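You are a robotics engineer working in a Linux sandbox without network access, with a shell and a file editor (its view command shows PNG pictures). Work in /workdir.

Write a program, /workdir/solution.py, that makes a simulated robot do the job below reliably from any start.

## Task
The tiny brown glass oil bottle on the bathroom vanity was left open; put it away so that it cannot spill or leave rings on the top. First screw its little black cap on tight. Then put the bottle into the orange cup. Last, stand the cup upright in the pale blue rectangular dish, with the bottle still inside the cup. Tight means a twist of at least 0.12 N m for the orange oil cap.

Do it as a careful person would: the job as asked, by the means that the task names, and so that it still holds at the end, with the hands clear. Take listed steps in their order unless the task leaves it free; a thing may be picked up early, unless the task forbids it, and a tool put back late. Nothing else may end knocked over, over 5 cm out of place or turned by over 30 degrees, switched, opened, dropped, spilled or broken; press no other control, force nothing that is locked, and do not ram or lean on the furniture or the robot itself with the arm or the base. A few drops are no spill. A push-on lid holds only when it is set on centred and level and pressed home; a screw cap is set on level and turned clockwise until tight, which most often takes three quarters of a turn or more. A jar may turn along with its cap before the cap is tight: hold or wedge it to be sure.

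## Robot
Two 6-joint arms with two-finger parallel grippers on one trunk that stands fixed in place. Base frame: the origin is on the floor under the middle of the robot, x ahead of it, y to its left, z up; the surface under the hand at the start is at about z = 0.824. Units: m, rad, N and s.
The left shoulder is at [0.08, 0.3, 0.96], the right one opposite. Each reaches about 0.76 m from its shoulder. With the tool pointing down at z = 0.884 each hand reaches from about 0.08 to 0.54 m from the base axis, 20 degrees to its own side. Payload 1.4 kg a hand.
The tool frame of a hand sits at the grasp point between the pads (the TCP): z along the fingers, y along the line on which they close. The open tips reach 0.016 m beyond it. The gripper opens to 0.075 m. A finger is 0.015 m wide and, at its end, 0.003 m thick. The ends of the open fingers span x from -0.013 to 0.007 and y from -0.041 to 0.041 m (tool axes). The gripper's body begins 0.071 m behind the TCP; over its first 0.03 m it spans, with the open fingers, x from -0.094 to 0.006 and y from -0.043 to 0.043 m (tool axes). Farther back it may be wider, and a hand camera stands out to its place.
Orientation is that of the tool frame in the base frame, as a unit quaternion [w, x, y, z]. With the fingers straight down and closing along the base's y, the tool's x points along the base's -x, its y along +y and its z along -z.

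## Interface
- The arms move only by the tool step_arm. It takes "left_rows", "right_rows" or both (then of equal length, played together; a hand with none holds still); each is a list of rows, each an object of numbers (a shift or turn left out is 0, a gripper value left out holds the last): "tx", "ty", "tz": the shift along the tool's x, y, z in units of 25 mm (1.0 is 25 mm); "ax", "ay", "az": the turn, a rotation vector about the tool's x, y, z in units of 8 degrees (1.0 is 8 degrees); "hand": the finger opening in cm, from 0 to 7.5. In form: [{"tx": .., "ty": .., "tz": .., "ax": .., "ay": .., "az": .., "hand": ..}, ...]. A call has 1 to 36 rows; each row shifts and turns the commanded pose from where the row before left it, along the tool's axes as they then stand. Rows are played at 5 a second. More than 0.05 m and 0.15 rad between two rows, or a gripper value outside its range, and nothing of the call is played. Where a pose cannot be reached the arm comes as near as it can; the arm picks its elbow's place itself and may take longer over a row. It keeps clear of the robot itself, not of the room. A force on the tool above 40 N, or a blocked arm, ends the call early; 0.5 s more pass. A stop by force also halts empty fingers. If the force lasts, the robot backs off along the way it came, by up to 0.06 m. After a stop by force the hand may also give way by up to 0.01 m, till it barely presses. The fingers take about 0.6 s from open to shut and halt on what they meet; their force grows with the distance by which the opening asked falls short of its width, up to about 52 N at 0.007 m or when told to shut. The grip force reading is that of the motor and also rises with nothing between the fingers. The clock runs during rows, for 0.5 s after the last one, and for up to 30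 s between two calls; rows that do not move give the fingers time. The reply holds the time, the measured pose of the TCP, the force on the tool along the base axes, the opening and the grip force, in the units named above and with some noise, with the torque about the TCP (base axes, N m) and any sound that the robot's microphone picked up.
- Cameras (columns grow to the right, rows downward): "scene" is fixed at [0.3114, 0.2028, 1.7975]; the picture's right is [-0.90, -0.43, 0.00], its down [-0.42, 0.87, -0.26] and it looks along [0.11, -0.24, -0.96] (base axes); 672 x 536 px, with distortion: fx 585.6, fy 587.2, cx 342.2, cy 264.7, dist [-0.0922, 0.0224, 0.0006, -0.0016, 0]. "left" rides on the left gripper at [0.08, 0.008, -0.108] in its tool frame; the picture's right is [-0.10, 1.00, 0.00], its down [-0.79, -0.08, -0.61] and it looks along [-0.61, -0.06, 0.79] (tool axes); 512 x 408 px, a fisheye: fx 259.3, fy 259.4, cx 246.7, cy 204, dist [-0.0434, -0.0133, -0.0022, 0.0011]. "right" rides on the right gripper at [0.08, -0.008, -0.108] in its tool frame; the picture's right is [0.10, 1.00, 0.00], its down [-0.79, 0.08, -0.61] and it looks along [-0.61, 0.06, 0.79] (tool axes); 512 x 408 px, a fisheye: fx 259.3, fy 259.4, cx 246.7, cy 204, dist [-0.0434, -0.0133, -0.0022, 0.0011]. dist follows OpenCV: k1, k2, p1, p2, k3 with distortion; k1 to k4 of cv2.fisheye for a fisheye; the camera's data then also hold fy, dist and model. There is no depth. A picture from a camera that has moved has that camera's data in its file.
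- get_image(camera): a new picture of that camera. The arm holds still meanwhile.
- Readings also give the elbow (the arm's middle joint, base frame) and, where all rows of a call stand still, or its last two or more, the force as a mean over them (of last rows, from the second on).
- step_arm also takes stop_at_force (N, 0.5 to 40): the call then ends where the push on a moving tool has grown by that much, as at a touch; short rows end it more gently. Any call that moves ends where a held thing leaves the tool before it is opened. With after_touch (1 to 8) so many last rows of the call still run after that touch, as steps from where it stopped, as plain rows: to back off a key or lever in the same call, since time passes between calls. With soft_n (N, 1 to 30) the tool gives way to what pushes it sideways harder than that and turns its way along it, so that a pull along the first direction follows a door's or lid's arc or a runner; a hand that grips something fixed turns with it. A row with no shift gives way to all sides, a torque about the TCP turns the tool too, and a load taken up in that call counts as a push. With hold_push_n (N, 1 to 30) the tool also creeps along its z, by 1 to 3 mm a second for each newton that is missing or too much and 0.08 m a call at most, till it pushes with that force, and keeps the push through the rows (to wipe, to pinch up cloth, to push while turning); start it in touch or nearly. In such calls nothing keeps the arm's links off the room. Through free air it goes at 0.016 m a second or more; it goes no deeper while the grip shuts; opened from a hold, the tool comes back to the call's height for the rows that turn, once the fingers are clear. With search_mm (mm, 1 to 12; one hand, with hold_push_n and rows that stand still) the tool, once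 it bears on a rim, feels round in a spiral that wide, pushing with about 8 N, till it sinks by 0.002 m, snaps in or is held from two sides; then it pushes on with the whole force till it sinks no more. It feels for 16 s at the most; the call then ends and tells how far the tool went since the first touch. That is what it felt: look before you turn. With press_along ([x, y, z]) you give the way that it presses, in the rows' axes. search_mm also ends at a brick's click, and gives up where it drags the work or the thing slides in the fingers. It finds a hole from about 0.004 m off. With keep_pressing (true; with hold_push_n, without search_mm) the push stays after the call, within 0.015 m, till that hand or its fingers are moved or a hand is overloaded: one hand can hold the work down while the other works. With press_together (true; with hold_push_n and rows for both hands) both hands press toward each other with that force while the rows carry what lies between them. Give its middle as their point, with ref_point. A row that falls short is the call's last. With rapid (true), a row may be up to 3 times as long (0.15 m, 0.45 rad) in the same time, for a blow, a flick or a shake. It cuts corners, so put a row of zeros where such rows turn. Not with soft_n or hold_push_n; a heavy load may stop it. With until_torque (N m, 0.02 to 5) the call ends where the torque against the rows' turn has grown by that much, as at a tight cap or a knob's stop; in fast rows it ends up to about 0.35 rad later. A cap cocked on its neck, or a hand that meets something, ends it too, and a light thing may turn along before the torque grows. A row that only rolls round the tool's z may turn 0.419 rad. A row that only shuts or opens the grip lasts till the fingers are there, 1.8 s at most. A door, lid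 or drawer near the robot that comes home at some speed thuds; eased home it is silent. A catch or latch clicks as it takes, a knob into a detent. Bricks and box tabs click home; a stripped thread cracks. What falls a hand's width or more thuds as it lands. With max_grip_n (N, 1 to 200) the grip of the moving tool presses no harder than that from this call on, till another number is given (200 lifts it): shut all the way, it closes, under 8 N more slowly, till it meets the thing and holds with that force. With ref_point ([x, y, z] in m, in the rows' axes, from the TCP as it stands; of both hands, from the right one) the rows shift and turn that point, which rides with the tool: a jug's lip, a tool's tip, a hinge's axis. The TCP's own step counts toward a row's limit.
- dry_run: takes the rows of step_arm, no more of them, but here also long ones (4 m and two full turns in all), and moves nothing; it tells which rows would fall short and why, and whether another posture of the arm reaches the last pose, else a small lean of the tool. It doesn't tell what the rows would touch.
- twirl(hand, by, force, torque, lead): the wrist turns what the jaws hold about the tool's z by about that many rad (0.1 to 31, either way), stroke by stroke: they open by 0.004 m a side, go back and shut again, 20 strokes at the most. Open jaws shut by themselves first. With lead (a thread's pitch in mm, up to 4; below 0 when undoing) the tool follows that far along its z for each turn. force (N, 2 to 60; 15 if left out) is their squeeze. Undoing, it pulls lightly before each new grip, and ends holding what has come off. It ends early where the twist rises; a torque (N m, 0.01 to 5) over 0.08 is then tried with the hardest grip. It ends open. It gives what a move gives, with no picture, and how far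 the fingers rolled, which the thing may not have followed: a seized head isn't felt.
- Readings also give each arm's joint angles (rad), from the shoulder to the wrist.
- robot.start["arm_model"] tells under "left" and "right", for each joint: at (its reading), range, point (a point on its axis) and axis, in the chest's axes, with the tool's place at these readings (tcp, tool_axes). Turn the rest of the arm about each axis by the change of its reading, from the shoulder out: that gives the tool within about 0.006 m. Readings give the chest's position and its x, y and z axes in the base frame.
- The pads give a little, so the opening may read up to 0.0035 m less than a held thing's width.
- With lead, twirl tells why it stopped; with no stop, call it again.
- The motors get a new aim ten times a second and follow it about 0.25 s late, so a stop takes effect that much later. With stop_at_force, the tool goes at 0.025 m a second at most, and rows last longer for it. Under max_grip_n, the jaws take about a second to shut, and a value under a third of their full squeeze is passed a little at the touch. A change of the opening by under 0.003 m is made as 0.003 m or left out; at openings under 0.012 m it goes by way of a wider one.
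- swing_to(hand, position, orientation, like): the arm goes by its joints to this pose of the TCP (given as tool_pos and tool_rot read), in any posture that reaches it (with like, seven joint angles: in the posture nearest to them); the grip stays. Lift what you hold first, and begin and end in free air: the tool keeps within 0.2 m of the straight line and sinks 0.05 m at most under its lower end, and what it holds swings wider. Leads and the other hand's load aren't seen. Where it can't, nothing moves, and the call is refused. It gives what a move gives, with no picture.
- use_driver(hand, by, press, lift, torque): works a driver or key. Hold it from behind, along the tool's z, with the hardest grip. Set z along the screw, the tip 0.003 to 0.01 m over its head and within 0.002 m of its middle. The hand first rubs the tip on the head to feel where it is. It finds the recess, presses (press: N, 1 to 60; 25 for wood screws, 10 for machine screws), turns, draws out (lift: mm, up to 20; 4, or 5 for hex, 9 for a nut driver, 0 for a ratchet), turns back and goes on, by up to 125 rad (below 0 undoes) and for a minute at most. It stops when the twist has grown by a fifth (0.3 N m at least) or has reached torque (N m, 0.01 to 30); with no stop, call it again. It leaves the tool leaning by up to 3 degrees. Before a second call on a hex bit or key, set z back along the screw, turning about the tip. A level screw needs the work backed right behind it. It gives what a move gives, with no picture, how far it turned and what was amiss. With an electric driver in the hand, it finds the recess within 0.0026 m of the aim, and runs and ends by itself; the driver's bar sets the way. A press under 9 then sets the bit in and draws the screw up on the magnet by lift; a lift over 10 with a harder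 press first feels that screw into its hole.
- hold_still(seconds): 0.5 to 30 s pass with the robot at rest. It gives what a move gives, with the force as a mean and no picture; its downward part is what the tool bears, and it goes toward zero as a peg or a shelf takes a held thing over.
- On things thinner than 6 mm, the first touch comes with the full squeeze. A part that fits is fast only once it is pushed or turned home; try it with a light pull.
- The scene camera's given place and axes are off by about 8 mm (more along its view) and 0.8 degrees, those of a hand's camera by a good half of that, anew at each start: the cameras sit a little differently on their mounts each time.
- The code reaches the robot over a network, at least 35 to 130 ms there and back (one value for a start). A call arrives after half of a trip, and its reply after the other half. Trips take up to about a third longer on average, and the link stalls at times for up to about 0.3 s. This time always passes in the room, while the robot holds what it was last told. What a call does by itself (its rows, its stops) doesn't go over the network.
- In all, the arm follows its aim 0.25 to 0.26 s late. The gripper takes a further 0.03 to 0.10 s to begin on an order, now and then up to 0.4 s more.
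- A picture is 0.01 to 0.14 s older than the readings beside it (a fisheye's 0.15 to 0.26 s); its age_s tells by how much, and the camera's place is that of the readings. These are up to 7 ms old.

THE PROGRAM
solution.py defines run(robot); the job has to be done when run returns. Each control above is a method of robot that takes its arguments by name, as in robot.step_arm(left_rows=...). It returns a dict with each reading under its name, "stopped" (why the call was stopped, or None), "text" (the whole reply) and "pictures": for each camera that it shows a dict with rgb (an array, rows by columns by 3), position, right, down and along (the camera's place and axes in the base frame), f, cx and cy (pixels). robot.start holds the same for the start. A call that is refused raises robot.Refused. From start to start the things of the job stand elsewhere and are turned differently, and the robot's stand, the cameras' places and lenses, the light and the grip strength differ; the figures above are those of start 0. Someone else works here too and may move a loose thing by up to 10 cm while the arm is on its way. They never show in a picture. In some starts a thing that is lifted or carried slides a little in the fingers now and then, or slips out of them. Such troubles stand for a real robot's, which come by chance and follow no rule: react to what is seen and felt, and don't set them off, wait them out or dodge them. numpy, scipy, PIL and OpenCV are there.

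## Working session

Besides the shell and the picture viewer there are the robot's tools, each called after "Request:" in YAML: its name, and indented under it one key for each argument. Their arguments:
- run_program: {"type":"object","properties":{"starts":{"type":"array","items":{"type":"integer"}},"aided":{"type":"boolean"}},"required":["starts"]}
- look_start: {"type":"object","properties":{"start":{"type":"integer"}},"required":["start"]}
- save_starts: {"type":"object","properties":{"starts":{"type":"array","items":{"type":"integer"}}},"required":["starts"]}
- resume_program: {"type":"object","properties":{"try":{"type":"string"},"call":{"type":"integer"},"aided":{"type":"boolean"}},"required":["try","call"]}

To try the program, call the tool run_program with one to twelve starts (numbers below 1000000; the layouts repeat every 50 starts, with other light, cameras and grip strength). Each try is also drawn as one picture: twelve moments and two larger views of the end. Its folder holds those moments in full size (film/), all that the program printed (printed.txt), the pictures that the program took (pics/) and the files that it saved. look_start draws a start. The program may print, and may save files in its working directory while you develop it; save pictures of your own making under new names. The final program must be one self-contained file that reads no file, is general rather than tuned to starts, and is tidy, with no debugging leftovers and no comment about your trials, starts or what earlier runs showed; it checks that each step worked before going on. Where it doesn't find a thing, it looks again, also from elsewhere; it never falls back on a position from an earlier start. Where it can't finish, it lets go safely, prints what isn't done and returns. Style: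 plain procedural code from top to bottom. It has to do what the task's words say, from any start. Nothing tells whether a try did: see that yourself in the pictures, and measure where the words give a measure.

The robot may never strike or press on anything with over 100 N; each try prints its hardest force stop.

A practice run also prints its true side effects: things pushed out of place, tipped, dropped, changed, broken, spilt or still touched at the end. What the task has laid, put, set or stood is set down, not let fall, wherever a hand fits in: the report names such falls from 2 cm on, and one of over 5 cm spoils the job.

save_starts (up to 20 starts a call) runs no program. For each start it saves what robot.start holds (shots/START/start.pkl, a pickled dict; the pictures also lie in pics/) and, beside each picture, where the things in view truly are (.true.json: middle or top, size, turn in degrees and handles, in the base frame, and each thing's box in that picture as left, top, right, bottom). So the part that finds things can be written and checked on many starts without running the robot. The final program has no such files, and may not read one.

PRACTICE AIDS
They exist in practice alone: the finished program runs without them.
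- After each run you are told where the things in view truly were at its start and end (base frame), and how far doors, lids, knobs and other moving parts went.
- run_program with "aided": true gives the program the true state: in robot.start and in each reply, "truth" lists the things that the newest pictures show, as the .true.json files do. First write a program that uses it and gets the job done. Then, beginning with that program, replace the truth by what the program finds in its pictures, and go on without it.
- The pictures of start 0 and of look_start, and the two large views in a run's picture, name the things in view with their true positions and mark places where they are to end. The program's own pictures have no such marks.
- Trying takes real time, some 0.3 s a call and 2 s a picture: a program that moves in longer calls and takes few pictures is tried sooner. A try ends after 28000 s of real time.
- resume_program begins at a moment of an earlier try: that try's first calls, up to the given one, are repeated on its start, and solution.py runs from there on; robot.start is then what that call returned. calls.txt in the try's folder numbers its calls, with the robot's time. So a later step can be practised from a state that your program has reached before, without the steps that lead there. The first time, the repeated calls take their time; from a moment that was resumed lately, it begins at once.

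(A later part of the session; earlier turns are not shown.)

Request:
run_program:
  starts: [30,31,32,33,34,35,36,37,38,39,40,41]

```text
start 30: the program ran to its end; ended at 385 s after 209 calls; force stops 0; side effects: none; picture: runs/032_start30/film.png
truly, at the start (base frame, m): orange oil bottle middle [0.499, 0.066, 0.858], turned 10.0 degrees; orange cup middle [0.544, 0.133, 0.872], turned -22.0 degrees; soap dish middle [0.459, -0.148, 0.839], turned -137.0 degrees; curling iron middle [0.508, -0.355, 0.843], turned -45.0 degrees; hair dryer cord middle [0.432, -0.401, 0.927]; coil hair tie middle [0.401, -0.394, 0.974], turned 35.0 degrees; curling iron clamp middle [0.542, -0.389, 0.861], turned to -0.0 degrees (shut 0.0, open 20.0); curling iron cord middle [0.525, -0.306, 0.719]; water spray trigger middle [0.607, -0.275, 0.96], turned to -0.0 degrees (shut 0.0, open 22.0); glass ring dish middle [0.453, -0.445, 0.985], turned -45.0 degrees; water spray bottle middle [0.636, -0.291, 0.917], turned -120.0 degrees; orange oil cap middle [0.643, 0.205, 0.837], turned -45.0 degrees; toilet flush lever middle [0.439, -0.482, 0.728], turned to -0.0 degrees (shut 0.0, open 32.0); coil hair tie middle [0.503, -0.503, 0.974], turned -45.0 degrees; beard wash bottle middle [0.716, -0.26, 0.899], turned -155.0 degrees; beard wash pump middle [0.713, -0.253, 0.997], slid to -0.0 (shut 0.0, open 0.014)
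truly, at the end (base frame, m): orange oil bottle middle [0.47, -0.156, 0.867], turned -5.0 degrees; orange cup middle [0.466, -0.151, 0.877], turned -51.0 degrees; soap dish middle [0.459, -0.148, 0.839], turned -137.0 degrees; coil hair tie middle [0.401, -0.394, 0.974], turned 35.0 degrees; fuchsia lipstick middle [0.378, -0.449, 0.995], turned -45.0 degrees; fuchsia lipstick cap middle [0.378, -0.449, 1.02], turned -45.0 degrees; hair dryer cord middle [0.432, -0.401, 0.927]; curling iron switch middle [0.465, -0.312, 0.866], slid to 0.0 (shut 0.0, open 0.012); coil hair tie middle [0.393, -0.495, 0.974], turned -5.0 degrees; glass ring dish middle [0.453, -0.445, 0.985], turned -45.0 degrees; orange oil cap middle [0.47, -0.156, 0.896], turned -133.0 degrees; curling iron middle [0.508, -0.355, 0.843], turned -45.0 degrees; black claw clip middle [0.444, -0.535, 0.989], turned -30.0 degrees; black claw clip jaw middle [0.433, -0.554, 0.985], turned to -0.0 degrees (shut 0.0, open 45.0); hair dryer switch middle [0.2, -0.615, 1.021], slid to 0.0 (shut 0.0, open 0.018); coil hair tie middle [0.503, -0.503, 0.974], turned -45.0 degrees
truly, parts that move: curling iron clamp turns from 0 (shut) to 20 (open) degrees: -0 at the start, -0 to -0 on the way, -0 at the end; water spray trigger turns from 0 (shut) to 22 (open) degrees: -0 at the start, -0 to -0 on the way, -0 at the end; toilet flush lever turns from 0 (shut) to 32 (open) degrees: -0 at the start, -0 to -0 on the way, -0 at the end; beard wash pump slides from 0 (shut) to 14 (open) mm: -0 at the start, -0 to -0 on the way, -0 at the end; curling iron switch slides from 0 (shut) to 12 (open) mm: 0 at the start, 0 to 0 on the way, 0 at the end; sink stopper slides from 0 (shut) to 6 (open) mm: 0 at the start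, 0 to 0 on the way, 0 at the end; black claw clip jaw turns from 0 (shut) to 45 (open) degrees: -0 at the start, -0 to -0 on the way, -0 at the end; hair dryer switch slides from 0 (shut) to 18 (open) mm: 0 at the start, 0 to 0 on the way, 0 at the end
done: the capped bottle stands in the cup, and the cup in the dish

start 31: the program ran to its end; ended at 565 s after 299 calls; force stops 0; side effects: none; picture: runs/032_start31/film.png
truly, at the start (base frame, m): orange oil bottle middle [0.489, 0.03, 0.858], turned 30.0 degrees; orange cup middle [0.589, 0.168, 0.872], turned 129.0 degrees; soap dish middle [0.485, -0.182, 0.839], turned 41.0 degrees; curling iron middle [0.508, -0.355, 0.843], turned -45.0 degrees; hair dryer cord middle [0.432, -0.401, 0.927]; coil hair tie middle [0.401, -0.394, 0.974], turned 35.0 degrees; curling iron clamp middle [0.542, -0.389, 0.861], turned to -0.0 degrees (shut 0.0, open 20.0); curling iron cord middle [0.525, -0.306, 0.719]; water spray trigger middle [0.607, -0.275, 0.96], turned to -0.0 degrees (shut 0.0, open 22.0); fuchsia lipstick middle [0.378, -0.449, 0.995], turned -45.0 degrees; glass ring dish middle [0.453, -0.445, 0.985], turned -45.0 degrees; water spray bottle middle [0.636, -0.291, 0.917], turned -120.0 degrees; fuchsia lipstick cap middle [0.378, -0.449, 1.02], turned -45.0 degrees; orange oil cap middle [0.643, 0.205, 0.837], turned -45.0 degrees; coil hair tie middle [0.393, -0.495, 0.974], turned -5.0 degrees; toilet flush lever middle [0.439, -0.482, 0.728], turned to -0.0 degrees (shut 0.0, open 32.0)
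truly, at the end (base frame, m): orange oil bottle middle [0.49, -0.192, 0.867], turned 20.0 degrees; orange cup middle [0.484, -0.19, 0.877], turned 95.0 degrees; soap dish middle [0.485, -0.182, 0.839], turned 41.0 degrees; coil hair tie middle [0.401, -0.394, 0.974], turned 35.0 degrees; fuchsia lipstick middle [0.378, -0.449, 0.995], turned -45.0 degrees; fuchsia lipstick cap middle [0.378, -0.449, 1.02], turned -45.0 degrees; hair dryer cord middle [0.432, -0.401, 0.927]; curling iron switch middle [0.465, -0.312, 0.866], slid to 0.0 (shut 0.0, open 0.012); coil hair tie middle [0.393, -0.495, 0.974], turned -5.0 degrees; glass ring dish middle [0.453, -0.445, 0.985], turned -45.0 degrees; orange oil cap middle [0.49, -0.192, 0.896], turned -151.0 degrees; curling iron middle [0.508, -0.355, 0.843], turned -45.0 degrees; black claw clip middle [0.444, -0.535, 0.989], turned -30.0 degrees; black claw clip jaw middle [0.433, -0.554, 0.985], turned to -0.0 degrees (shut 0.0, open 45.0); curling iron clamp middle [0.542, -0.389, 0.861], turned to -0.0 degrees (shut 0.0, open 20.0); coil hair tie middle [0.503, -0.503, 0.974], turned -45.0 degrees
truly, parts that move: curling iron clamp turns from 0 (shut) to 20 (open) degrees: -0 at the start, -0 to -0 on the way, -0 at the end; water spray trigger turns from 0 (shut) to 22 (open) degrees: -0 at the start, -0 to -0 on the way, -0 at the end; toilet flush lever turns from 0 (shut) to 32 (open) degrees: -0 at the start, -0 to -0 on the way, -0 at the end; curling iron switch slides from 0 (shut) to 12 (open) mm: 0 at the start, 0 to 0 on the way, 0 at the end; sink stopper slides from 0 (shut) to 6 (open) mm: 0 at the start, 0 to 0 on the way, 0 at the end; black claw clip jaw turns from 0 (shut) to 45 (open) degrees: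 -0 at the start, -0 to -0 on the way, -0 at the end; beard wash pump slides from 0 (shut) to 14 (open) mm: -0 at the start, -0 to -0 on the way, -0 at the end; cold sink handle turns from 0 (shut) to 70 (open) degrees: 0 at the start, 0 to 0 on the way, 0 at the end
trouble: the left hand was stopped while lifting
done: the capped bottle stands in the cup, and the cup in the dish

start 32: the program ran to its end; ended at 523 s after 258 calls; force stops 0; side effects: none; picture: runs/032_start32/film.png
truly, at the start (base frame, m): orange oil bottle middle [0.476, 0.018, 0.858], turned 134.0 degrees; orange cup middle [0.547, 0.132, 0.872], turned 59.0 degrees; soap dish middle [0.447, -0.206, 0.839], turned -61.0 degrees; curling iron switch middle [0.429, -0.347, 0.866], slid to 0.0 (shut 0.0, open 0.012); curling iron middle [0.473, -0.391, 0.843], turned -45.0 degrees; hair dryer cord middle [0.397, -0.437, 0.927]; water spray trigger middle [0.572, -0.31, 0.96], turned to -0.0 degrees (shut 0.0, open 22.0); coil hair tie middle [0.366, -0.429, 0.974], turned 35.0 degrees; curling iron cord middle [0.489, -0.341, 0.719]; curling iron clamp middle [0.506, -0.424, 0.861], turned to -0.0 degrees (shut 0.0, open 20.0); water spray bottle middle [0.601, -0.327, 0.917], turned -120.0 degrees; orange oil cap middle [0.608, 0.17, 0.837], turned -45.0 degrees; glass ring dish middle [0.417, -0.481, 0.985], turned -45.0 degrees; fuchsia lipstick middle [0.343, -0.484, 0.995], turned -45.0 degrees; fuchsia lipstick cap middle [0.343, -0.484, 1.02], turned -45.0 degrees; beard wash bottle middle [0.681, -0.295, 0.899], turned -155.0 degrees
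truly, at the end (base frame, m): orange oil bottle middle [0.45, -0.21, 0.867], turned 122.0 degrees; orange cup middle [0.447, -0.208, 0.877], turned 32.0 degrees; soap dish middle [0.447, -0.206, 0.839], turned -61.0 degrees; coil hair tie middle [0.366, -0.429, 0.974], turned 35.0 degrees; fuchsia lipstick middle [0.343, -0.484, 0.995], turned -45.0 degrees; hair dryer cord middle [0.397, -0.437, 0.927]; fuchsia lipstick cap middle [0.343, -0.484, 1.02], turned -45.0 degrees; curling iron switch middle [0.429, -0.347, 0.866], slid to 0.0 (shut 0.0, open 0.012); orange oil cap middle [0.45, -0.21, 0.896], turned -68.0 degrees; glass ring dish middle [0.417, -0.481, 0.985], turned -45.0 degrees; coil hair tie middle [0.358, -0.53, 0.974], turned -5.0 degrees; curling iron middle [0.473, -0.391, 0.843], turned -45.0 degrees; curling iron clamp middle [0.506, -0.424, 0.861], turned to -0.0 degrees (shut 0.0, open 20.0); black claw clip middle [0.409, -0.57, 0.989], turned -30.0 degrees; water spray trigger middle [0.572, -0.31, 0.96], turned to -0.0 degrees (shut 0.0, open 22.0); coil hair tie middle [0.468, -0.539, 0.974], turned -45.0 degrees
truly, parts that move: curling iron switch slides from 0 (shut) to 12 (open) mm: 0 at the start, 0 to 0 on the way, 0 at the end; water spray trigger turns from 0 (shut) to 22 (open) degrees: -0 at the start, -0 to -0 on the way, -0 at the end; curling iron clamp turns from 0 (shut) to 20 (open) degrees: -0 at the start, -0 to -0 on the way, -0 at the end; beard wash pump slides from 0 (shut) to 14 (open) mm: -0 at the start, -0 to -0 on the way, -0 at the end; sink stopper slides from 0 (shut) to 6 (open) mm: 0 at the start, 0 to 0 on the way, 0 at the end; cold sink handle turns from 0 (shut) to 70 (open) degrees: 0 at the start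, 0 to 0 on the way, 0 at the end; hot sink handle turns from 0 (shut) to 70 (open) degrees: 0 at the start, 0 to 0 on the way, 0 at the end; pop-up drain rod slides from 0 (shut) to 20 (open) mm: -0 at the start, -0 to -0 on the way, -0 at the end
done: the capped bottle stands in the cup, and the cup in the dish

start 33: the program ran to its end; ended at 430 s after 227 calls; force stops 0; side effects: none; picture: runs/032_start33/film.png
truly, at the start (base frame, m): orange oil bottle middle [0.409, -0.035, 0.858], turned 153.0 degrees; orange cup middle [0.503, 0.105, 0.872], turned 44.0 degrees; soap dish middle [0.388, -0.152, 0.839], turned -27.0 degrees; curling iron switch middle [0.429, -0.347, 0.866], slid to 0.0 (shut 0.0, open 0.012); curling iron middle [0.473, -0.391, 0.843], turned -45.0 degrees; water spray trigger middle [0.572, -0.31, 0.96], turned to -0.0 degrees (shut 0.0, open 22.0); hair dryer cord middle [0.397, -0.437, 0.927]; curling iron cord middle [0.489, -0.341, 0.719]; curling iron clamp middle [0.506, -0.424, 0.861], turned to -0.0 degrees (shut 0.0, open 20.0); water spray bottle middle [0.601, -0.327, 0.917], turned -120.0 degrees; orange oil cap middle [0.608, 0.17, 0.837], turned -45.0 degrees; glass ring dish middle [0.417, -0.481, 0.985], turned -45.0 degrees; beard wash bottle middle [0.681, -0.295, 0.899], turned -155.0 degrees; beard wash pump middle [0.678, -0.288, 0.997], slid to -0.0 (shut 0.0, open 0.014); coil hair tie middle [0.358, -0.53, 0.974], turned -5.0 degrees; toilet flush lever middle [0.404, -0.518, 0.728], turned to -0.0 degrees (shut 0.0, open 32.0)
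truly, at the end (base frame, m): orange oil bottle middle [0.396, -0.153, 0.867], turned 150.0 degrees; orange cup middle [0.392, -0.15, 0.877], turned 25.0 degrees; soap dish middle [0.388, -0.152, 0.839], turned -27.0 degrees; coil hair tie middle [0.366, -0.429, 0.974], turned 35.0 degrees; orange oil cap middle [0.396, -0.153, 0.896], turned -121.0 degrees; fuchsia lipstick middle [0.343, -0.484, 0.995], turned -45.0 degrees; hair dryer cord middle [0.397, -0.437, 0.927]; fuchsia lipstick cap middle [0.343, -0.484, 1.02], turned -45.0 degrees; curling iron switch middle [0.429, -0.347, 0.866], slid to 0.0 (shut 0.0, open 0.012); glass ring dish middle [0.417, -0.481, 0.985], turned -45.0 degrees; coil hair tie middle [0.358, -0.53, 0.974], turned -5.0 degrees; curling iron middle [0.473, -0.391, 0.843], turned -45.0 degrees; curling iron clamp middle [0.506, -0.424, 0.861], turned to -0.0 degrees (shut 0.0, open 20.0); water spray trigger middle [0.572, -0.31, 0.96], turned to -0.0 degrees (shut 0.0, open 22.0); black claw clip middle [0.409, -0.57, 0.989], turned -30.0 degrees; coil hair tie middle [0.468, -0.539, 0.974], turned -45.0 degrees
truly, parts that move: curling iron switch slides from 0 (shut) to 12 (open) mm: 0 at the start, 0 to 0 on the way, 0 at the end; water spray trigger turns from 0 (shut) to 22 (open) degrees: -0 at the start, -0 to -0 on the way, -0 at the end; curling iron clamp turns from 0 (shut) to 20 (open) degrees: -0 at the start, -0 to -0 on the way, -0 at the end; beard wash pump slides from 0 (shut) to 14 (open) mm: -0 at the start, -0 to -0 on the way, -0 at the end; toilet flush lever turns from 0 (shut) to 32 (open) degrees: -0 at the start, -0 to -0 on the way, -0 at the end; sink stopper slides from 0 (shut) to 6 (open) mm: 0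 at the start, 0 to 0 on the way, 0 at the end; black claw clip jaw turns from 0 (shut) to 45 (open) degrees: -0 at the start, -0 to -0 on the way, -0 at the end; cold sink handle turns from 0 (shut) to 70 (open) degrees: 0 at the start, 0 to 0 on the way, 0 at the end
done: the capped bottle stands in the cup, and the cup in the dish

start 34: the program ran to its end; ended at 510 s after 263 calls; force stops 0; side effects: none; picture: runs/032_start34/film.png
truly, at the start (base frame, m): orange oil bottle middle [0.468, -0.037, 0.858], turned 28.0 degrees; orange cup middle [0.532, 0.05, 0.872], turned 112.0 degrees; soap dish middle [0.484, -0.245, 0.839], turned 33.0 degrees; curling iron middle [0.508, -0.426, 0.843], turned -45.0 degrees; hair dryer cord middle [0.432, -0.472, 0.927]; coil hair tie middle [0.401, -0.465, 0.974], turned 35.0 degrees; curling iron clamp middle [0.542, -0.46, 0.861], turned to -0.0 degrees (shut 0.0, open 20.0); curling iron cord middle [0.525, -0.377, 0.719]; water spray trigger middle [0.607, -0.345, 0.96], turned to -0.0 degrees (shut 0.0, open 22.0); glass ring dish middle [0.453, -0.516, 0.985], turned -45.0 degrees; fuchsia lipstick middle [0.378, -0.52, 0.995], turned -45.0 degrees; water spray bottle middle [0.636, -0.362, 0.917], turned -120.0 degrees; fuchsia lipstick cap middle [0.378, -0.52, 1.02], turned -45.0 degrees; coil hair tie middle [0.393, -0.566, 0.974], turned -5.0 degrees; toilet flush lever middle [0.439, -0.553, 0.728], turned to -0.0 degrees (shut 0.0, open 32.0); orange oil cap middle [0.643, 0.134, 0.837], turned -45.0 degrees
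truly, at the end (base frame, m): orange oil bottle middle [0.486, -0.249, 0.867], turned 8.0 degrees; orange cup middle [0.484, -0.248, 0.877], turned 82.0 degrees; soap dish middle [0.484, -0.245, 0.839], turned 33.0 degrees; coil hair tie middle [0.401, -0.465, 0.974], turned 35.0 degrees; orange oil cap middle [0.486, -0.249, 0.896], turned -147.0 degrees; curling iron switch middle [0.465, -0.383, 0.866], slid to 0.0 (shut 0.0, open 0.012); hair dryer cord middle [0.432, -0.472, 0.927]; fuchsia lipstick middle [0.378, -0.52, 0.995], turned -45.0 degrees; fuchsia lipstick cap middle [0.378, -0.52, 1.02], turned -45.0 degrees; glass ring dish middle [0.453, -0.516, 0.985], turned -45.0 degrees; coil hair tie middle [0.393, -0.566, 0.974], turned -5.0 degrees; curling iron middle [0.508, -0.426, 0.843], turned -45.0 degrees; curling iron clamp middle [0.542, -0.46, 0.861], turned to -0.0 degrees (shut 0.0, open 20.0); water spray trigger middle [0.607, -0.345, 0.96], turned to -0.0 degrees (shut 0.0, open 22.0); black claw clip middle [0.444, -0.606, 0.989], turned -30.0 degrees; perfume bottle middle [0.442, -0.491, 1.247], turned -135.0 degrees
truly, parts that move: curling iron clamp turns from 0 (shut) to 20 (open) degrees: -0 at the start, -0 to -0 on the way, -0 at the end; water spray trigger turns from 0 (shut) to 22 (open) degrees: -0 at the start, -0 to -0 on the way, -0 at the end; toilet flush lever turns from 0 (shut) to 32 (open) degrees: -0 at the start, -0 to -0 on the way, -0 at the end; black claw clip jaw turns from 0 (shut) to 45 (open) degrees: -0 at the start, -0 to -0 on the way, -0 at the end; curling iron switch slides from 0 (shut) to 12 (open) mm: 0 at the start, 0 to 0 on the way, 0 at the end; sink stopper slides from 0 (shut) to 6 (open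) mm: 0 at the start, 0 to 0 on the way, 0 at the end; cold sink handle turns from 0 (shut) to 70 (open) degrees: 0 at the start, 0 to 0 on the way, 0 at the end; beard wash pump slides from 0 (shut) to 14 (open) mm: -0 at the start, -0 to -0 on the way, -0 at the end
done: the capped bottle stands in the cup, and the cup in the dish

start 35: the program ran to its end; ended at 477 s after 244 calls; force stops 0; side effects: none; picture: runs/032_start35/film.png
truly, at the start (base frame, m): orange oil bottle middle [0.461, -0.004, 0.858], turned 142.0 degrees; orange cup middle [0.605, 0.12, 0.872], turned 74.0 degrees; soap dish middle [0.457, -0.15, 0.839], turned 114.0 degrees; curling iron switch middle [0.5, -0.347, 0.866], slid to 0.0 (shut 0.0, open 0.012); coil hair tie middle [0.436, -0.429, 0.974], turned 35.0 degrees; hair dryer cord middle [0.467, -0.437, 0.927]; fuchsia lipstick middle [0.414, -0.484, 0.995], turned -45.0 degrees; fuchsia lipstick cap middle [0.414, -0.484, 1.02], turned -45.0 degrees; curling iron middle [0.543, -0.391, 0.843], turned -45.0 degrees; glass ring dish middle [0.488, -0.481, 0.985], turned -45.0 degrees; coil hair tie middle [0.429, -0.53, 0.974], turned -5.0 degrees; curling iron clamp middle [0.577, -0.424, 0.861], turned to -0.0 degrees (shut 0.0, open 20.0); curling iron cord middle [0.56, -0.341, 0.719]; toilet flush lever middle [0.474, -0.518, 0.728], turned to -0.0 degrees (shut 0.0, open 32.0); orange oil cap middle [0.679, 0.17, 0.837], turned -45.0 degrees; black claw clip middle [0.479, -0.57, 0.989], turned -30.0 degrees
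truly, at the end (base frame, m): orange oil bottle middle [0.461, -0.157, 0.867], turned 140.0 degrees; orange cup middle [0.458, -0.155, 0.877], turned 45.0 degrees; soap dish middle [0.457, -0.15, 0.839], turned 114.0 degrees; coil hair tie middle [0.436, -0.429, 0.974], turned 35.0 degrees; fuchsia lipstick middle [0.414, -0.484, 0.995], turned -45.0 degrees; orange oil cap middle [0.461, -0.158, 0.896], turned -111.0 degrees; fuchsia lipstick cap middle [0.414, -0.484, 1.02], turned -45.0 degrees; hair dryer cord middle [0.467, -0.437, 0.927]; curling iron switch middle [0.5, -0.347, 0.866], slid to 0.0 (shut 0.0, open 0.012); coil hair tie middle [0.429, -0.53, 0.974], turned -5.0 degrees; glass ring dish middle [0.488, -0.481, 0.985], turned -45.0 degrees; curling iron middle [0.543, -0.391, 0.843], turned -45.0 degrees; black claw clip middle [0.479, -0.57, 0.989], turned -30.0 degrees; hair dryer switch middle [0.236, -0.651, 1.021], slid to 0.0 (shut 0.0, open 0.018); curling iron clamp middle [0.577, -0.424, 0.861], turned to -0.0 degrees (shut 0.0, open 20.0); black claw clip jaw middle [0.468, -0.59, 0.985], turned to -0.0 degrees (shut 0.0, open 45.0)
truly, parts that move: curling iron switch slides from 0 (shut) to 12 (open) mm: 0 at the start, 0 to 0 on the way, 0 at the end; curling iron clamp turns from 0 (shut) to 20 (open) degrees: -0 at the start, -0 to -0 on the way, -0 at the end; toilet flush lever turns from 0 (shut) to 32 (open) degrees: -0 at the start, -0 to -0 on the way, -0 at the end; water spray trigger turns from 0 (shut) to 22 (open) degrees: -0 at the start, -0 to -0 on the way, -0 at the end; sink stopper slides from 0 (shut) to 6 (open) mm: 0 at the start, 0 to 0 on the way, 0 at the end; black claw clip jaw turns from 0 (shut) to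 45 (open) degrees: -0 at the start, -0 to -0 on the way, -0 at the end; beard wash pump slides from 0 (shut) to 14 (open) mm: -0 at the start, -0 to -0 on the way, -0 at the end; cold sink handle turns from 0 (shut) to 70 (open) degrees: 0 at the start, 0 to 0 on the way, 0 at the end
done: the capped bottle stands in the cup, and the cup in the dish

start 36: the program ran to its end; ended at 493 s after 244 calls; force stops 0; side effects: none; picture: runs/032_start36/film.png
truly, at the start (base frame, m): orange oil bottle middle [0.455, -0.002, 0.858], turned 144.0 degrees; orange cup middle [0.605, 0.131, 0.872], turned 133.0 degrees; soap dish middle [0.511, -0.187, 0.839], turned 158.0 degrees; curling iron switch middle [0.5, -0.347, 0.866], slid to 0.0 (shut 0.0, open 0.012); coil hair tie middle [0.436, -0.429, 0.974], turned 35.0 degrees; hair dryer cord middle [0.467, -0.437, 0.927]; fuchsia lipstick middle [0.414, -0.484, 0.995], turned -45.0 degrees; fuchsia lipstick cap middle [0.414, -0.484, 1.02], turned -45.0 degrees; curling iron middle [0.543, -0.391, 0.843], turned -45.0 degrees; glass ring dish middle [0.488, -0.481, 0.985], turned -45.0 degrees; coil hair tie middle [0.429, -0.53, 0.974], turned -5.0 degrees; curling iron clamp middle [0.577, -0.424, 0.861], turned to -0.0 degrees (shut 0.0, open 20.0); curling iron cord middle [0.56, -0.341, 0.719]; orange oil cap middle [0.679, 0.17, 0.837], turned -45.0 degrees; toilet flush lever middle [0.474, -0.518, 0.728], turned to -0.0 degrees (shut 0.0, open 32.0); black claw clip middle [0.479, -0.57, 0.989], turned -30.0 degrees
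truly, at the end (base frame, m): orange oil bottle middle [0.52, -0.188, 0.867], turned 130.0 degrees; orange cup middle [0.514, -0.184, 0.877], turned 102.0 degrees; soap dish middle [0.511, -0.187, 0.839], turned 158.0 degrees; coil hair tie middle [0.436, -0.429, 0.974], turned 35.0 degrees; fuchsia lipstick middle [0.414, -0.484, 0.995], turned -45.0 degrees; fuchsia lipstick cap middle [0.414, -0.484, 1.02], turned -45.0 degrees; hair dryer cord middle [0.467, -0.437, 0.927]; curling iron switch middle [0.5, -0.347, 0.866], slid to 0.0 (shut 0.0, open 0.012); coil hair tie middle [0.429, -0.53, 0.974], turned -5.0 degrees; glass ring dish middle [0.488, -0.481, 0.985], turned -45.0 degrees; orange oil cap middle [0.52, -0.188, 0.896], turned -84.0 degrees; curling iron middle [0.543, -0.391, 0.843], turned -45.0 degrees; hair dryer switch middle [0.236, -0.651, 1.021], slid to 0.0 (shut 0.0, open 0.018); black claw clip middle [0.479, -0.57, 0.989], turned -30.0 degrees; black claw clip jaw middle [0.468, -0.59, 0.985], turned to -0.0 degrees (shut 0.0, open 45.0); perfume bottle middle [0.477, -0.456, 1.247], turned -135.0 degrees
truly, parts that move: curling iron switch slides from 0 (shut) to 12 (open) mm: 0 at the start, 0 to 0 on the way, 0 at the end; curling iron clamp turns from 0 (shut) to 20 (open) degrees: -0 at the start, -0 to -0 on the way, -0 at the end; toilet flush lever turns from 0 (shut) to 32 (open) degrees: -0 at the start, -0 to -0 on the way, -0 at the end; black claw clip jaw turns from 0 (shut) to 45 (open) degrees: -0 at the start, -0 to -0 on the way, -0 at the end; water spray trigger turns from 0 (shut) to 22 (open) degrees: -0 at the start, -0 to -0 on the way, -0 at the end; sink stopper slides from 0 (shut) to 6 (open) mm: 0 at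 the start, 0 to 0 on the way, 0 at the end; beard wash pump slides from 0 (shut) to 14 (open) mm: -0 at the start, -0 to -0 on the way, -0 at the end; cold sink handle turns from 0 (shut) to 70 (open) degrees: 0 at the start, 0 to 0 on the way, 0 at the end
trouble: the left hand was stopped on its way (stopped in row 12 (left hand): the held thing left the tool; the commanded pose is now the measured one)
done: the capped bottle stands in the cup, and the cup in the dish

start 37: the program ran to its end; ended at 575 s after 293 calls; force stops 0; side effects: none; picture: runs/032_start37/film.png
truly, at the start (base frame, m): orange oil bottle middle [0.546, 0.034, 0.858], turned 64.0 degrees; orange cup middle [0.636, 0.161, 0.872], turned 128.0 degrees; soap dish middle [0.559, -0.194, 0.839], turned -56.0 degrees; coil hair tie middle [0.472, -0.394, 0.974], turned 35.0 degrees; hair dryer cord middle [0.503, -0.401, 0.927]; curling iron switch middle [0.535, -0.312, 0.866], slid to 0.0 (shut 0.0, open 0.012); fuchsia lipstick middle [0.449, -0.449, 0.995], turned -45.0 degrees; fuchsia lipstick cap middle [0.449, -0.449, 1.02], turned -45.0 degrees; coil hair tie middle [0.464, -0.495, 0.974], turned -5.0 degrees; glass ring dish middle [0.523, -0.445, 0.985], turned -45.0 degrees; curling iron middle [0.579, -0.355, 0.843], turned -45.0 degrees; toilet flush lever middle [0.51, -0.482, 0.728], turned to -0.0 degrees (shut 0.0, open 32.0); curling iron clamp middle [0.612, -0.389, 0.861], turned to -0.0 degrees (shut 0.0, open 20.0); black claw clip middle [0.515, -0.535, 0.989], turned -30.0 degrees; curling iron cord middle [0.595, -0.306, 0.719]; orange oil cap middle [0.714, 0.205, 0.837], turned -45.0 degrees
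truly, at the end (base frame, m): orange oil bottle middle [0.56, -0.201, 0.867], turned 54.0 degrees; orange cup middle [0.557, -0.197, 0.877], turned 98.0 degrees; soap dish middle [0.559, -0.194, 0.839], turned -56.0 degrees; coil hair tie middle [0.472, -0.394, 0.974], turned 35.0 degrees; fuchsia lipstick middle [0.449, -0.449, 0.995], turned -45.0 degrees; fuchsia lipstick cap middle [0.449, -0.449, 1.02], turned -45.0 degrees; hair dryer cord middle [0.503, -0.401, 0.927]; coil hair tie middle [0.464, -0.495, 0.974], turned -5.0 degrees; curling iron switch middle [0.535, -0.312, 0.866], slid to 0.0 (shut 0.0, open 0.012); glass ring dish middle [0.523, -0.445, 0.985], turned -45.0 degrees; hair dryer switch middle [0.271, -0.615, 1.021], slid to 0.0 (shut 0.0, open 0.018); orange oil cap middle [0.56, -0.201, 0.896], turned -106.0 degrees; black claw clip middle [0.515, -0.535, 0.989], turned -30.0 degrees; curling iron middle [0.579, -0.355, 0.843], turned -45.0 degrees; black claw clip jaw middle [0.503, -0.554, 0.985], turned to -0.0 degrees (shut 0.0, open 45.0); hair dryer middle [0.249, -0.654, 1.005], turned -135.0 degrees
truly, parts that move: curling iron switch slides from 0 (shut) to 12 (open) mm: 0 at the start, 0 to 0 on the way, 0 at the end; toilet flush lever turns from 0 (shut) to 32 (open) degrees: -0 at the start, -0 to -0 on the way, -0 at the end; curling iron clamp turns from 0 (shut) to 20 (open) degrees: -0 at the start, -0 to -0 on the way, -0 at the end; black claw clip jaw turns from 0 (shut) to 45 (open) degrees: -0 at the start, -0 to -0 on the way, -0 at the end; hair dryer switch slides from 0 (shut) to 18 (open) mm: 0 at the start, 0 to 0 on the way, 0 at the end; water spray trigger turns from 0 (shut) to 22 (open) degrees: -0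 at the start, -0 to -0 on the way, -0 at the end; sink stopper slides from 0 (shut) to 6 (open) mm: 0 at the start, 0 to 0 on the way, 0 at the end; beard wash pump slides from 0 (shut) to 14 (open) mm: -0 at the start, -0 to -0 on the way, -0 at the end
done: the capped bottle stands in the cup, and the cup in the dish

start 38: the program ran to its end; ended at 412 s after 217 calls; force stops 0; side effects: none; picture: runs/032_start38/film.png
truly, at the start (base frame, m): orange oil bottle middle [0.396, -0.006, 0.858], turned -158.0 degrees; orange cup middle [0.526, 0.117, 0.872], turned 92.0 degrees; soap dish middle [0.474, -0.163, 0.839], turned 39.0 degrees; curling iron middle [0.508, -0.355, 0.843], turned -45.0 degrees; hair dryer cord middle [0.432, -0.401, 0.927]; coil hair tie middle [0.401, -0.394, 0.974], turned 35.0 degrees; curling iron clamp middle [0.542, -0.389, 0.861], turned to -0.0 degrees (shut 0.0, open 20.0); curling iron cord middle [0.525, -0.306, 0.719]; water spray trigger middle [0.607, -0.275, 0.96], turned to -0.0 degrees (shut 0.0, open 22.0); fuchsia lipstick middle [0.378, -0.449, 0.995], turned -45.0 degrees; glass ring dish middle [0.453, -0.445, 0.985], turned -45.0 degrees; water spray bottle middle [0.636, -0.291, 0.917], turned -120.0 degrees; fuchsia lipstick cap middle [0.378, -0.449, 1.02], turned -45.0 degrees; orange oil cap middle [0.643, 0.205, 0.837], turned -45.0 degrees; toilet flush lever middle [0.439, -0.482, 0.728], turned to -0.0 degrees (shut 0.0, open 32.0); coil hair tie middle [0.503, -0.503, 0.974], turned -45.0 degrees
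truly, at the end (base frame, m): orange oil bottle middle [0.487, -0.175, 0.867], turned -167.0 degrees; orange cup middle [0.479, -0.167, 0.877], turned 67.0 degrees; soap dish middle [0.474, -0.163, 0.839], turned 39.0 degrees; coil hair tie middle [0.401, -0.394, 0.974], turned 35.0 degrees; fuchsia lipstick middle [0.378, -0.449, 0.995], turned -45.0 degrees; fuchsia lipstick cap middle [0.378, -0.449, 1.02], turned -45.0 degrees; hair dryer cord middle [0.432, -0.401, 0.927]; curling iron switch middle [0.465, -0.312, 0.866], slid to 0.0 (shut 0.0, open 0.012); coil hair tie middle [0.393, -0.495, 0.974], turned -5.0 degrees; glass ring dish middle [0.453, -0.445, 0.985], turned -45.0 degrees; orange oil cap middle [0.487, -0.175, 0.896], turned -152.0 degrees; curling iron middle [0.508, -0.355, 0.843], turned -45.0 degrees; black claw clip middle [0.444, -0.535, 0.989], turned -30.0 degrees; black claw clip jaw middle [0.433, -0.554, 0.985], turned to -0.0 degrees (shut 0.0, open 45.0); curling iron clamp middle [0.542, -0.389, 0.861], turned to -0.0 degrees (shut 0.0, open 20.0); coil hair tie middle [0.503, -0.503, 0.974], turned -45.0 degrees
truly, parts that move: curling iron clamp turns from 0 (shut) to 20 (open) degrees: -0 at the start, -0 to -0 on the way, -0 at the end; water spray trigger turns from 0 (shut) to 22 (open) degrees: -0 at the start, -0 to -0 on the way, -0 at the end; toilet flush lever turns from 0 (shut) to 32 (open) degrees: -0 at the start, -0 to -0 on the way, -0 at the end; curling iron switch slides from 0 (shut) to 12 (open) mm: 0 at the start, 0 to 0 on the way, 0 at the end; black claw clip jaw turns from 0 (shut) to 45 (open) degrees: -0 at the start, -0 to -0 on the way, -0 at the end; beard wash pump slides from 0 (shut) to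 14 (open) mm: -0 at the start, -0 to -0 on the way, -0 at the end; sink stopper slides from 0 (shut) to 6 (open) mm: 0 at the start, 0 to 0 on the way, 0 at the end; cold sink handle turns from 0 (shut) to 70 (open) degrees: 0 at the start, 0 to 0 on the way, 0 at the end
done: the capped bottle stands in the cup, and the cup in the dish

start 39: the program ran to its end; ended at 465 s after 246 calls; force stops 0; side effects: none; picture: runs/032_start39/film.png
truly, at the start (base frame, m): orange oil bottle middle [0.475, 0.03, 0.858], turned -100.0 degrees; orange cup middle [0.526, 0.124, 0.872], turned 129.0 degrees; soap dish middle [0.393, -0.147, 0.839], turned -52.0 degrees; curling iron switch middle [0.429, -0.347, 0.866], slid to 0.0 (shut 0.0, open 0.012); curling iron middle [0.473, -0.391, 0.843], turned -45.0 degrees; water spray trigger middle [0.572, -0.31, 0.96], turned to -0.0 degrees (shut 0.0, open 22.0); hair dryer cord middle [0.397, -0.437, 0.927]; coil hair tie middle [0.366, -0.429, 0.974], turned 35.0 degrees; curling iron cord middle [0.489, -0.341, 0.719]; curling iron clamp middle [0.506, -0.424, 0.861], turned to -0.0 degrees (shut 0.0, open 20.0); water spray bottle middle [0.601, -0.327, 0.917], turned -120.0 degrees; orange oil cap middle [0.608, 0.17, 0.837], turned -45.0 degrees; glass ring dish middle [0.417, -0.481, 0.985], turned -45.0 degrees; fuchsia lipstick middle [0.343, -0.484, 0.995], turned -45.0 degrees; fuchsia lipstick cap middle [0.343, -0.484, 1.02], turned -45.0 degrees; beard wash bottle middle [0.681, -0.295, 0.899], turned -155.0 degrees
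truly, at the end (base frame, m): orange oil bottle middle [0.399, -0.153, 0.867], turned -108.0 degrees; orange cup middle [0.392, -0.148, 0.877], turned 110.0 degrees; soap dish middle [0.393, -0.147, 0.839], turned -52.0 degrees; coil hair tie middle [0.366, -0.429, 0.974], turned 35.0 degrees; fuchsia lipstick middle [0.343, -0.484, 0.995], turned -45.0 degrees; hair dryer cord middle [0.397, -0.437, 0.927]; fuchsia lipstick cap middle [0.343, -0.484, 1.02], turned -45.0 degrees; curling iron switch middle [0.429, -0.347, 0.866], slid to 0.0 (shut 0.0, open 0.012); orange oil cap middle [0.399, -0.153, 0.896], turned -71.0 degrees; glass ring dish middle [0.417, -0.481, 0.985], turned -45.0 degrees; coil hair tie middle [0.358, -0.53, 0.974], turned -5.0 degrees; curling iron middle [0.473, -0.391, 0.843], turned -45.0 degrees; curling iron clamp middle [0.506, -0.424, 0.861], turned to -0.0 degrees (shut 0.0, open 20.0); black claw clip middle [0.409, -0.57, 0.989], turned -30.0 degrees; water spray trigger middle [0.572, -0.31, 0.96], turned to -0.0 degrees (shut 0.0, open 22.0); coil hair tie middle [0.468, -0.539, 0.974], turned -45.0 degrees
truly, parts that move: curling iron switch slides from 0 (shut) to 12 (open) mm: 0 at the start, 0 to 0 on the way, 0 at the end; water spray trigger turns from 0 (shut) to 22 (open) degrees: -0 at the start, -0 to -0 on the way, -0 at the end; curling iron clamp turns from 0 (shut) to 20 (open) degrees: -0 at the start, -0 to -0 on the way, -0 at the end; beard wash pump slides from 0 (shut) to 14 (open) mm: -0 at the start, -0 to -0 on the way, -0 at the end; sink stopper slides from 0 (shut) to 6 (open) mm: 0 at the start, 0 to 0 on the way, 0 at the end; cold sink handle turns from 0 (shut) to 70 (open) degrees: 0 at the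 start, 0 to 0 on the way, 0 at the end; hot sink handle turns from 0 (shut) to 70 (open) degrees: 0 at the start, 0 to 0 on the way, 0 at the end; pop-up drain rod slides from 0 (shut) to 20 (open) mm: -0 at the start, -0 to -0 on the way, -0 at the end
done: the capped bottle stands in the cup, and the cup in the dish

start 40: the program ran to its end; ended at 508 s after 261 calls; force stops 0; side effects: none; picture: runs/032_start40/film.png
truly, at the start (base frame, m): orange oil bottle middle [0.455, -0.034, 0.858], turned 150.0 degrees; orange cup middle [0.519, 0.105, 0.872], turned -107.0 degrees; soap dish middle [0.481, -0.163, 0.839], turned -149.0 degrees; curling iron middle [0.508, -0.355, 0.843], turned -45.0 degrees; hair dryer cord middle [0.432, -0.401, 0.927]; curling iron clamp middle [0.542, -0.389, 0.861], turned to -0.0 degrees (shut 0.0, open 20.0); curling iron cord middle [0.525, -0.306, 0.719]; water spray trigger middle [0.607, -0.275, 0.96], turned to -0.0 degrees (shut 0.0, open 22.0); glass ring dish middle [0.453, -0.445, 0.985], turned -45.0 degrees; water spray bottle middle [0.636, -0.291, 0.917], turned -120.0 degrees; fuchsia lipstick cap middle [0.378, -0.449, 1.02], turned -45.0 degrees; orange oil cap middle [0.643, 0.205, 0.837], turned -45.0 degrees; coil hair tie middle [0.393, -0.495, 0.974], turned -5.0 degrees; toilet flush lever middle [0.439, -0.482, 0.728], turned to -0.0 degrees (shut 0.0, open 32.0); coil hair tie middle [0.503, -0.503, 0.974], turned -45.0 degrees; black claw clip middle [0.444, -0.535, 0.989], turned -30.0 degrees
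truly, at the end (base frame, m): orange oil bottle middle [0.488, -0.165, 0.867], turned 147.0 degrees; orange cup middle [0.485, -0.162, 0.877], turned -131.0 degrees; soap dish middle [0.481, -0.163, 0.839], turned -149.0 degrees; coil hair tie middle [0.401, -0.394, 0.974], turned 35.0 degrees; fuchsia lipstick middle [0.378, -0.449, 0.995], turned -45.0 degrees; fuchsia lipstick cap middle [0.378, -0.449, 1.02], turned -45.0 degrees; hair dryer cord middle [0.432, -0.401, 0.927]; curling iron switch middle [0.465, -0.312, 0.866], slid to 0.0 (shut 0.0, open 0.012); coil hair tie middle [0.393, -0.495, 0.974], turned -5.0 degrees; glass ring dish middle [0.453, -0.445, 0.985], turned -45.0 degrees; orange oil cap middle [0.488, -0.165, 0.896], turned -137.0 degrees; curling iron middle [0.508, -0.355, 0.843], turned -45.0 degrees; black claw clip middle [0.444, -0.535, 0.989], turned -30.0 degrees; black claw clip jaw middle [0.433, -0.554, 0.985], turned to -0.0 degrees (shut 0.0, open 45.0); curling iron clamp middle [0.542, -0.389, 0.861], turned to -0.0 degrees (shut 0.0, open 20.0); coil hair tie middle [0.503, -0.503, 0.974], turned -45.0 degrees
truly, parts that move: curling iron clamp turns from 0 (shut) to 20 (open) degrees: -0 at the start, -0 to -0 on the way, -0 at the end; water spray trigger turns from 0 (shut) to 22 (open) degrees: -0 at the start, -0 to -0 on the way, -0 at the end; toilet flush lever turns from 0 (shut) to 32 (open) degrees: -0 at the start, -0 to -0 on the way, -0 at the end; black claw clip jaw turns from 0 (shut) to 45 (open) degrees: -0 at the start, -0 to -0 on the way, -0 at the end; curling iron switch slides from 0 (shut) to 12 (open) mm: 0 at the start, 0 to 0 on the way, 0 at the end; hair dryer switch slides from 0 (shut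) to 18 (open) mm: 0 at the start, 0 to 0 on the way, 0 at the end; beard wash pump slides from 0 (shut) to 14 (open) mm: -0 at the start, -0 to -0 on the way, -0 at the end; cold sink handle turns from 0 (shut) to 70 (open) degrees: 0 at the start, 0 to 0 on the way, 0 at the end
done: the capped bottle stands in the cup, and the cup in the dish

start 41: the program ran to its end; ended at 560 s after 287 calls; force stops 0; side effects: none; picture: runs/032_start41/film.png
truly, at the start (base frame, m): orange oil bottle middle [0.5, -0.029, 0.858], turned -103.0 degrees; orange cup middle [0.573, 0.078, 0.872], turned 61.0 degrees; soap dish middle [0.395, -0.161, 0.839], turned 119.0 degrees; curling iron middle [0.508, -0.426, 0.843], turned -45.0 degrees; hair dryer cord middle [0.432, -0.472, 0.927]; coil hair tie middle [0.401, -0.465, 0.974], turned 35.0 degrees; curling iron clamp middle [0.542, -0.46, 0.861], turned to -0.0 degrees (shut 0.0, open 20.0); curling iron cord middle [0.525, -0.377, 0.719]; water spray trigger middle [0.607, -0.345, 0.96], turned to -0.0 degrees (shut 0.0, open 22.0); glass ring dish middle [0.453, -0.516, 0.985], turned -45.0 degrees; fuchsia lipstick middle [0.378, -0.52, 0.995], turned -45.0 degrees; water spray bottle middle [0.636, -0.362, 0.917], turned -120.0 degrees; fuchsia lipstick cap middle [0.378, -0.52, 1.02], turned -45.0 degrees; coil hair tie middle [0.393, -0.566, 0.974], turned -5.0 degrees; toilet flush lever middle [0.439, -0.553, 0.728], turned to -0.0 degrees (shut 0.0, open 32.0); orange oil cap middle [0.643, 0.134, 0.837], turned -45.0 degrees
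truly, at the end (base frame, m): orange oil bottle middle [0.407, -0.173, 0.867], turned -123.0 degrees; orange cup middle [0.399, -0.167, 0.877], turned 47.0 degrees; soap dish middle [0.395, -0.161, 0.839], turned 119.0 degrees; orange oil cap middle [0.407, -0.173, 0.896], turned -80.0 degrees; coil hair tie middle [0.401, -0.465, 0.974], turned 35.0 degrees; curling iron switch middle [0.465, -0.383, 0.866], slid to 0.0 (shut 0.0, open 0.012); hair dryer cord middle [0.432, -0.472, 0.927]; fuchsia lipstick middle [0.378, -0.52, 0.995], turned -45.0 degrees; fuchsia lipstick cap middle [0.378, -0.52, 1.02], turned -45.0 degrees; glass ring dish middle [0.453, -0.516, 0.985], turned -45.0 degrees; coil hair tie middle [0.393, -0.566, 0.974], turned -5.0 degrees; curling iron middle [0.508, -0.426, 0.843], turned -45.0 degrees; water spray trigger middle [0.607, -0.345, 0.96], turned to -0.0 degrees (shut 0.0, open 22.0); curling iron clamp middle [0.542, -0.46, 0.861], turned to -0.0 degrees (shut 0.0, open 20.0); black claw clip middle [0.444, -0.606, 0.989], turned -30.0 degrees; coil hair tie middle [0.503, -0.574, 0.974], turned -45.0 degrees
truly, parts that move: curling iron clamp turns from 0 (shut) to 20 (open) degrees: -0 at the start, -0 to -0 on the way, -0 at the end; water spray trigger turns from 0 (shut) to 22 (open) degrees: -0 at the start, -0 to -0 on the way, -0 at the end; toilet flush lever turns from 0 (shut) to 32 (open) degrees: -0 at the start, -0 to -0 on the way, -0 at the end; curling iron switch slides from 0 (shut) to 12 (open) mm: 0 at the start, 0 to 0 on the way, 0 at the end; sink stopper slides from 0 (shut) to 6 (open) mm: 0 at the start, 0 to 0 on the way, 0 at the end; cold sink handle turns from 0 (shut) to 70 (open) degrees: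 0 at the start, 0 to 0 on the way, 0 at the end; beard wash pump slides from 0 (shut) to 14 (open) mm: -0 at the start, -0 to -0 on the way, -0 at the end; hot sink handle turns from 0 (shut) to 70 (open) degrees: 0 at the start, 0 to 0 on the way, 0 at the end
done: the capped bottle stands in the cup, and the cup in the dish
```

```bash
cd /workdir; ls runs/032_start31 runs/032_start31/film; cat runs/032_start31/printed.txt; grep -n -i -E "stopp|left the|thud|sound|heard" runs/032_start31/calls.txt | head -30; echo; grep -n -i -E "stopp|left the|thud|sound|heard" runs/032_start36/calls.txt | head -30
```

```text
runs/032_start31:
calls.txt
film
film.png
pics
printed.txt
solution.py

runs/032_start31/film:
00_0s.png
01_35s.png
02_68s.png
03_108s.png
04_171s.png
05_274s.png
06_380s.png
07_435s.png
08_444s.png
09_500s.png
10_537s.png
11_565s.png
trouble: the left hand was stopped while lifting
done: the capped bottle stands in the cup, and the cup in the dish
```

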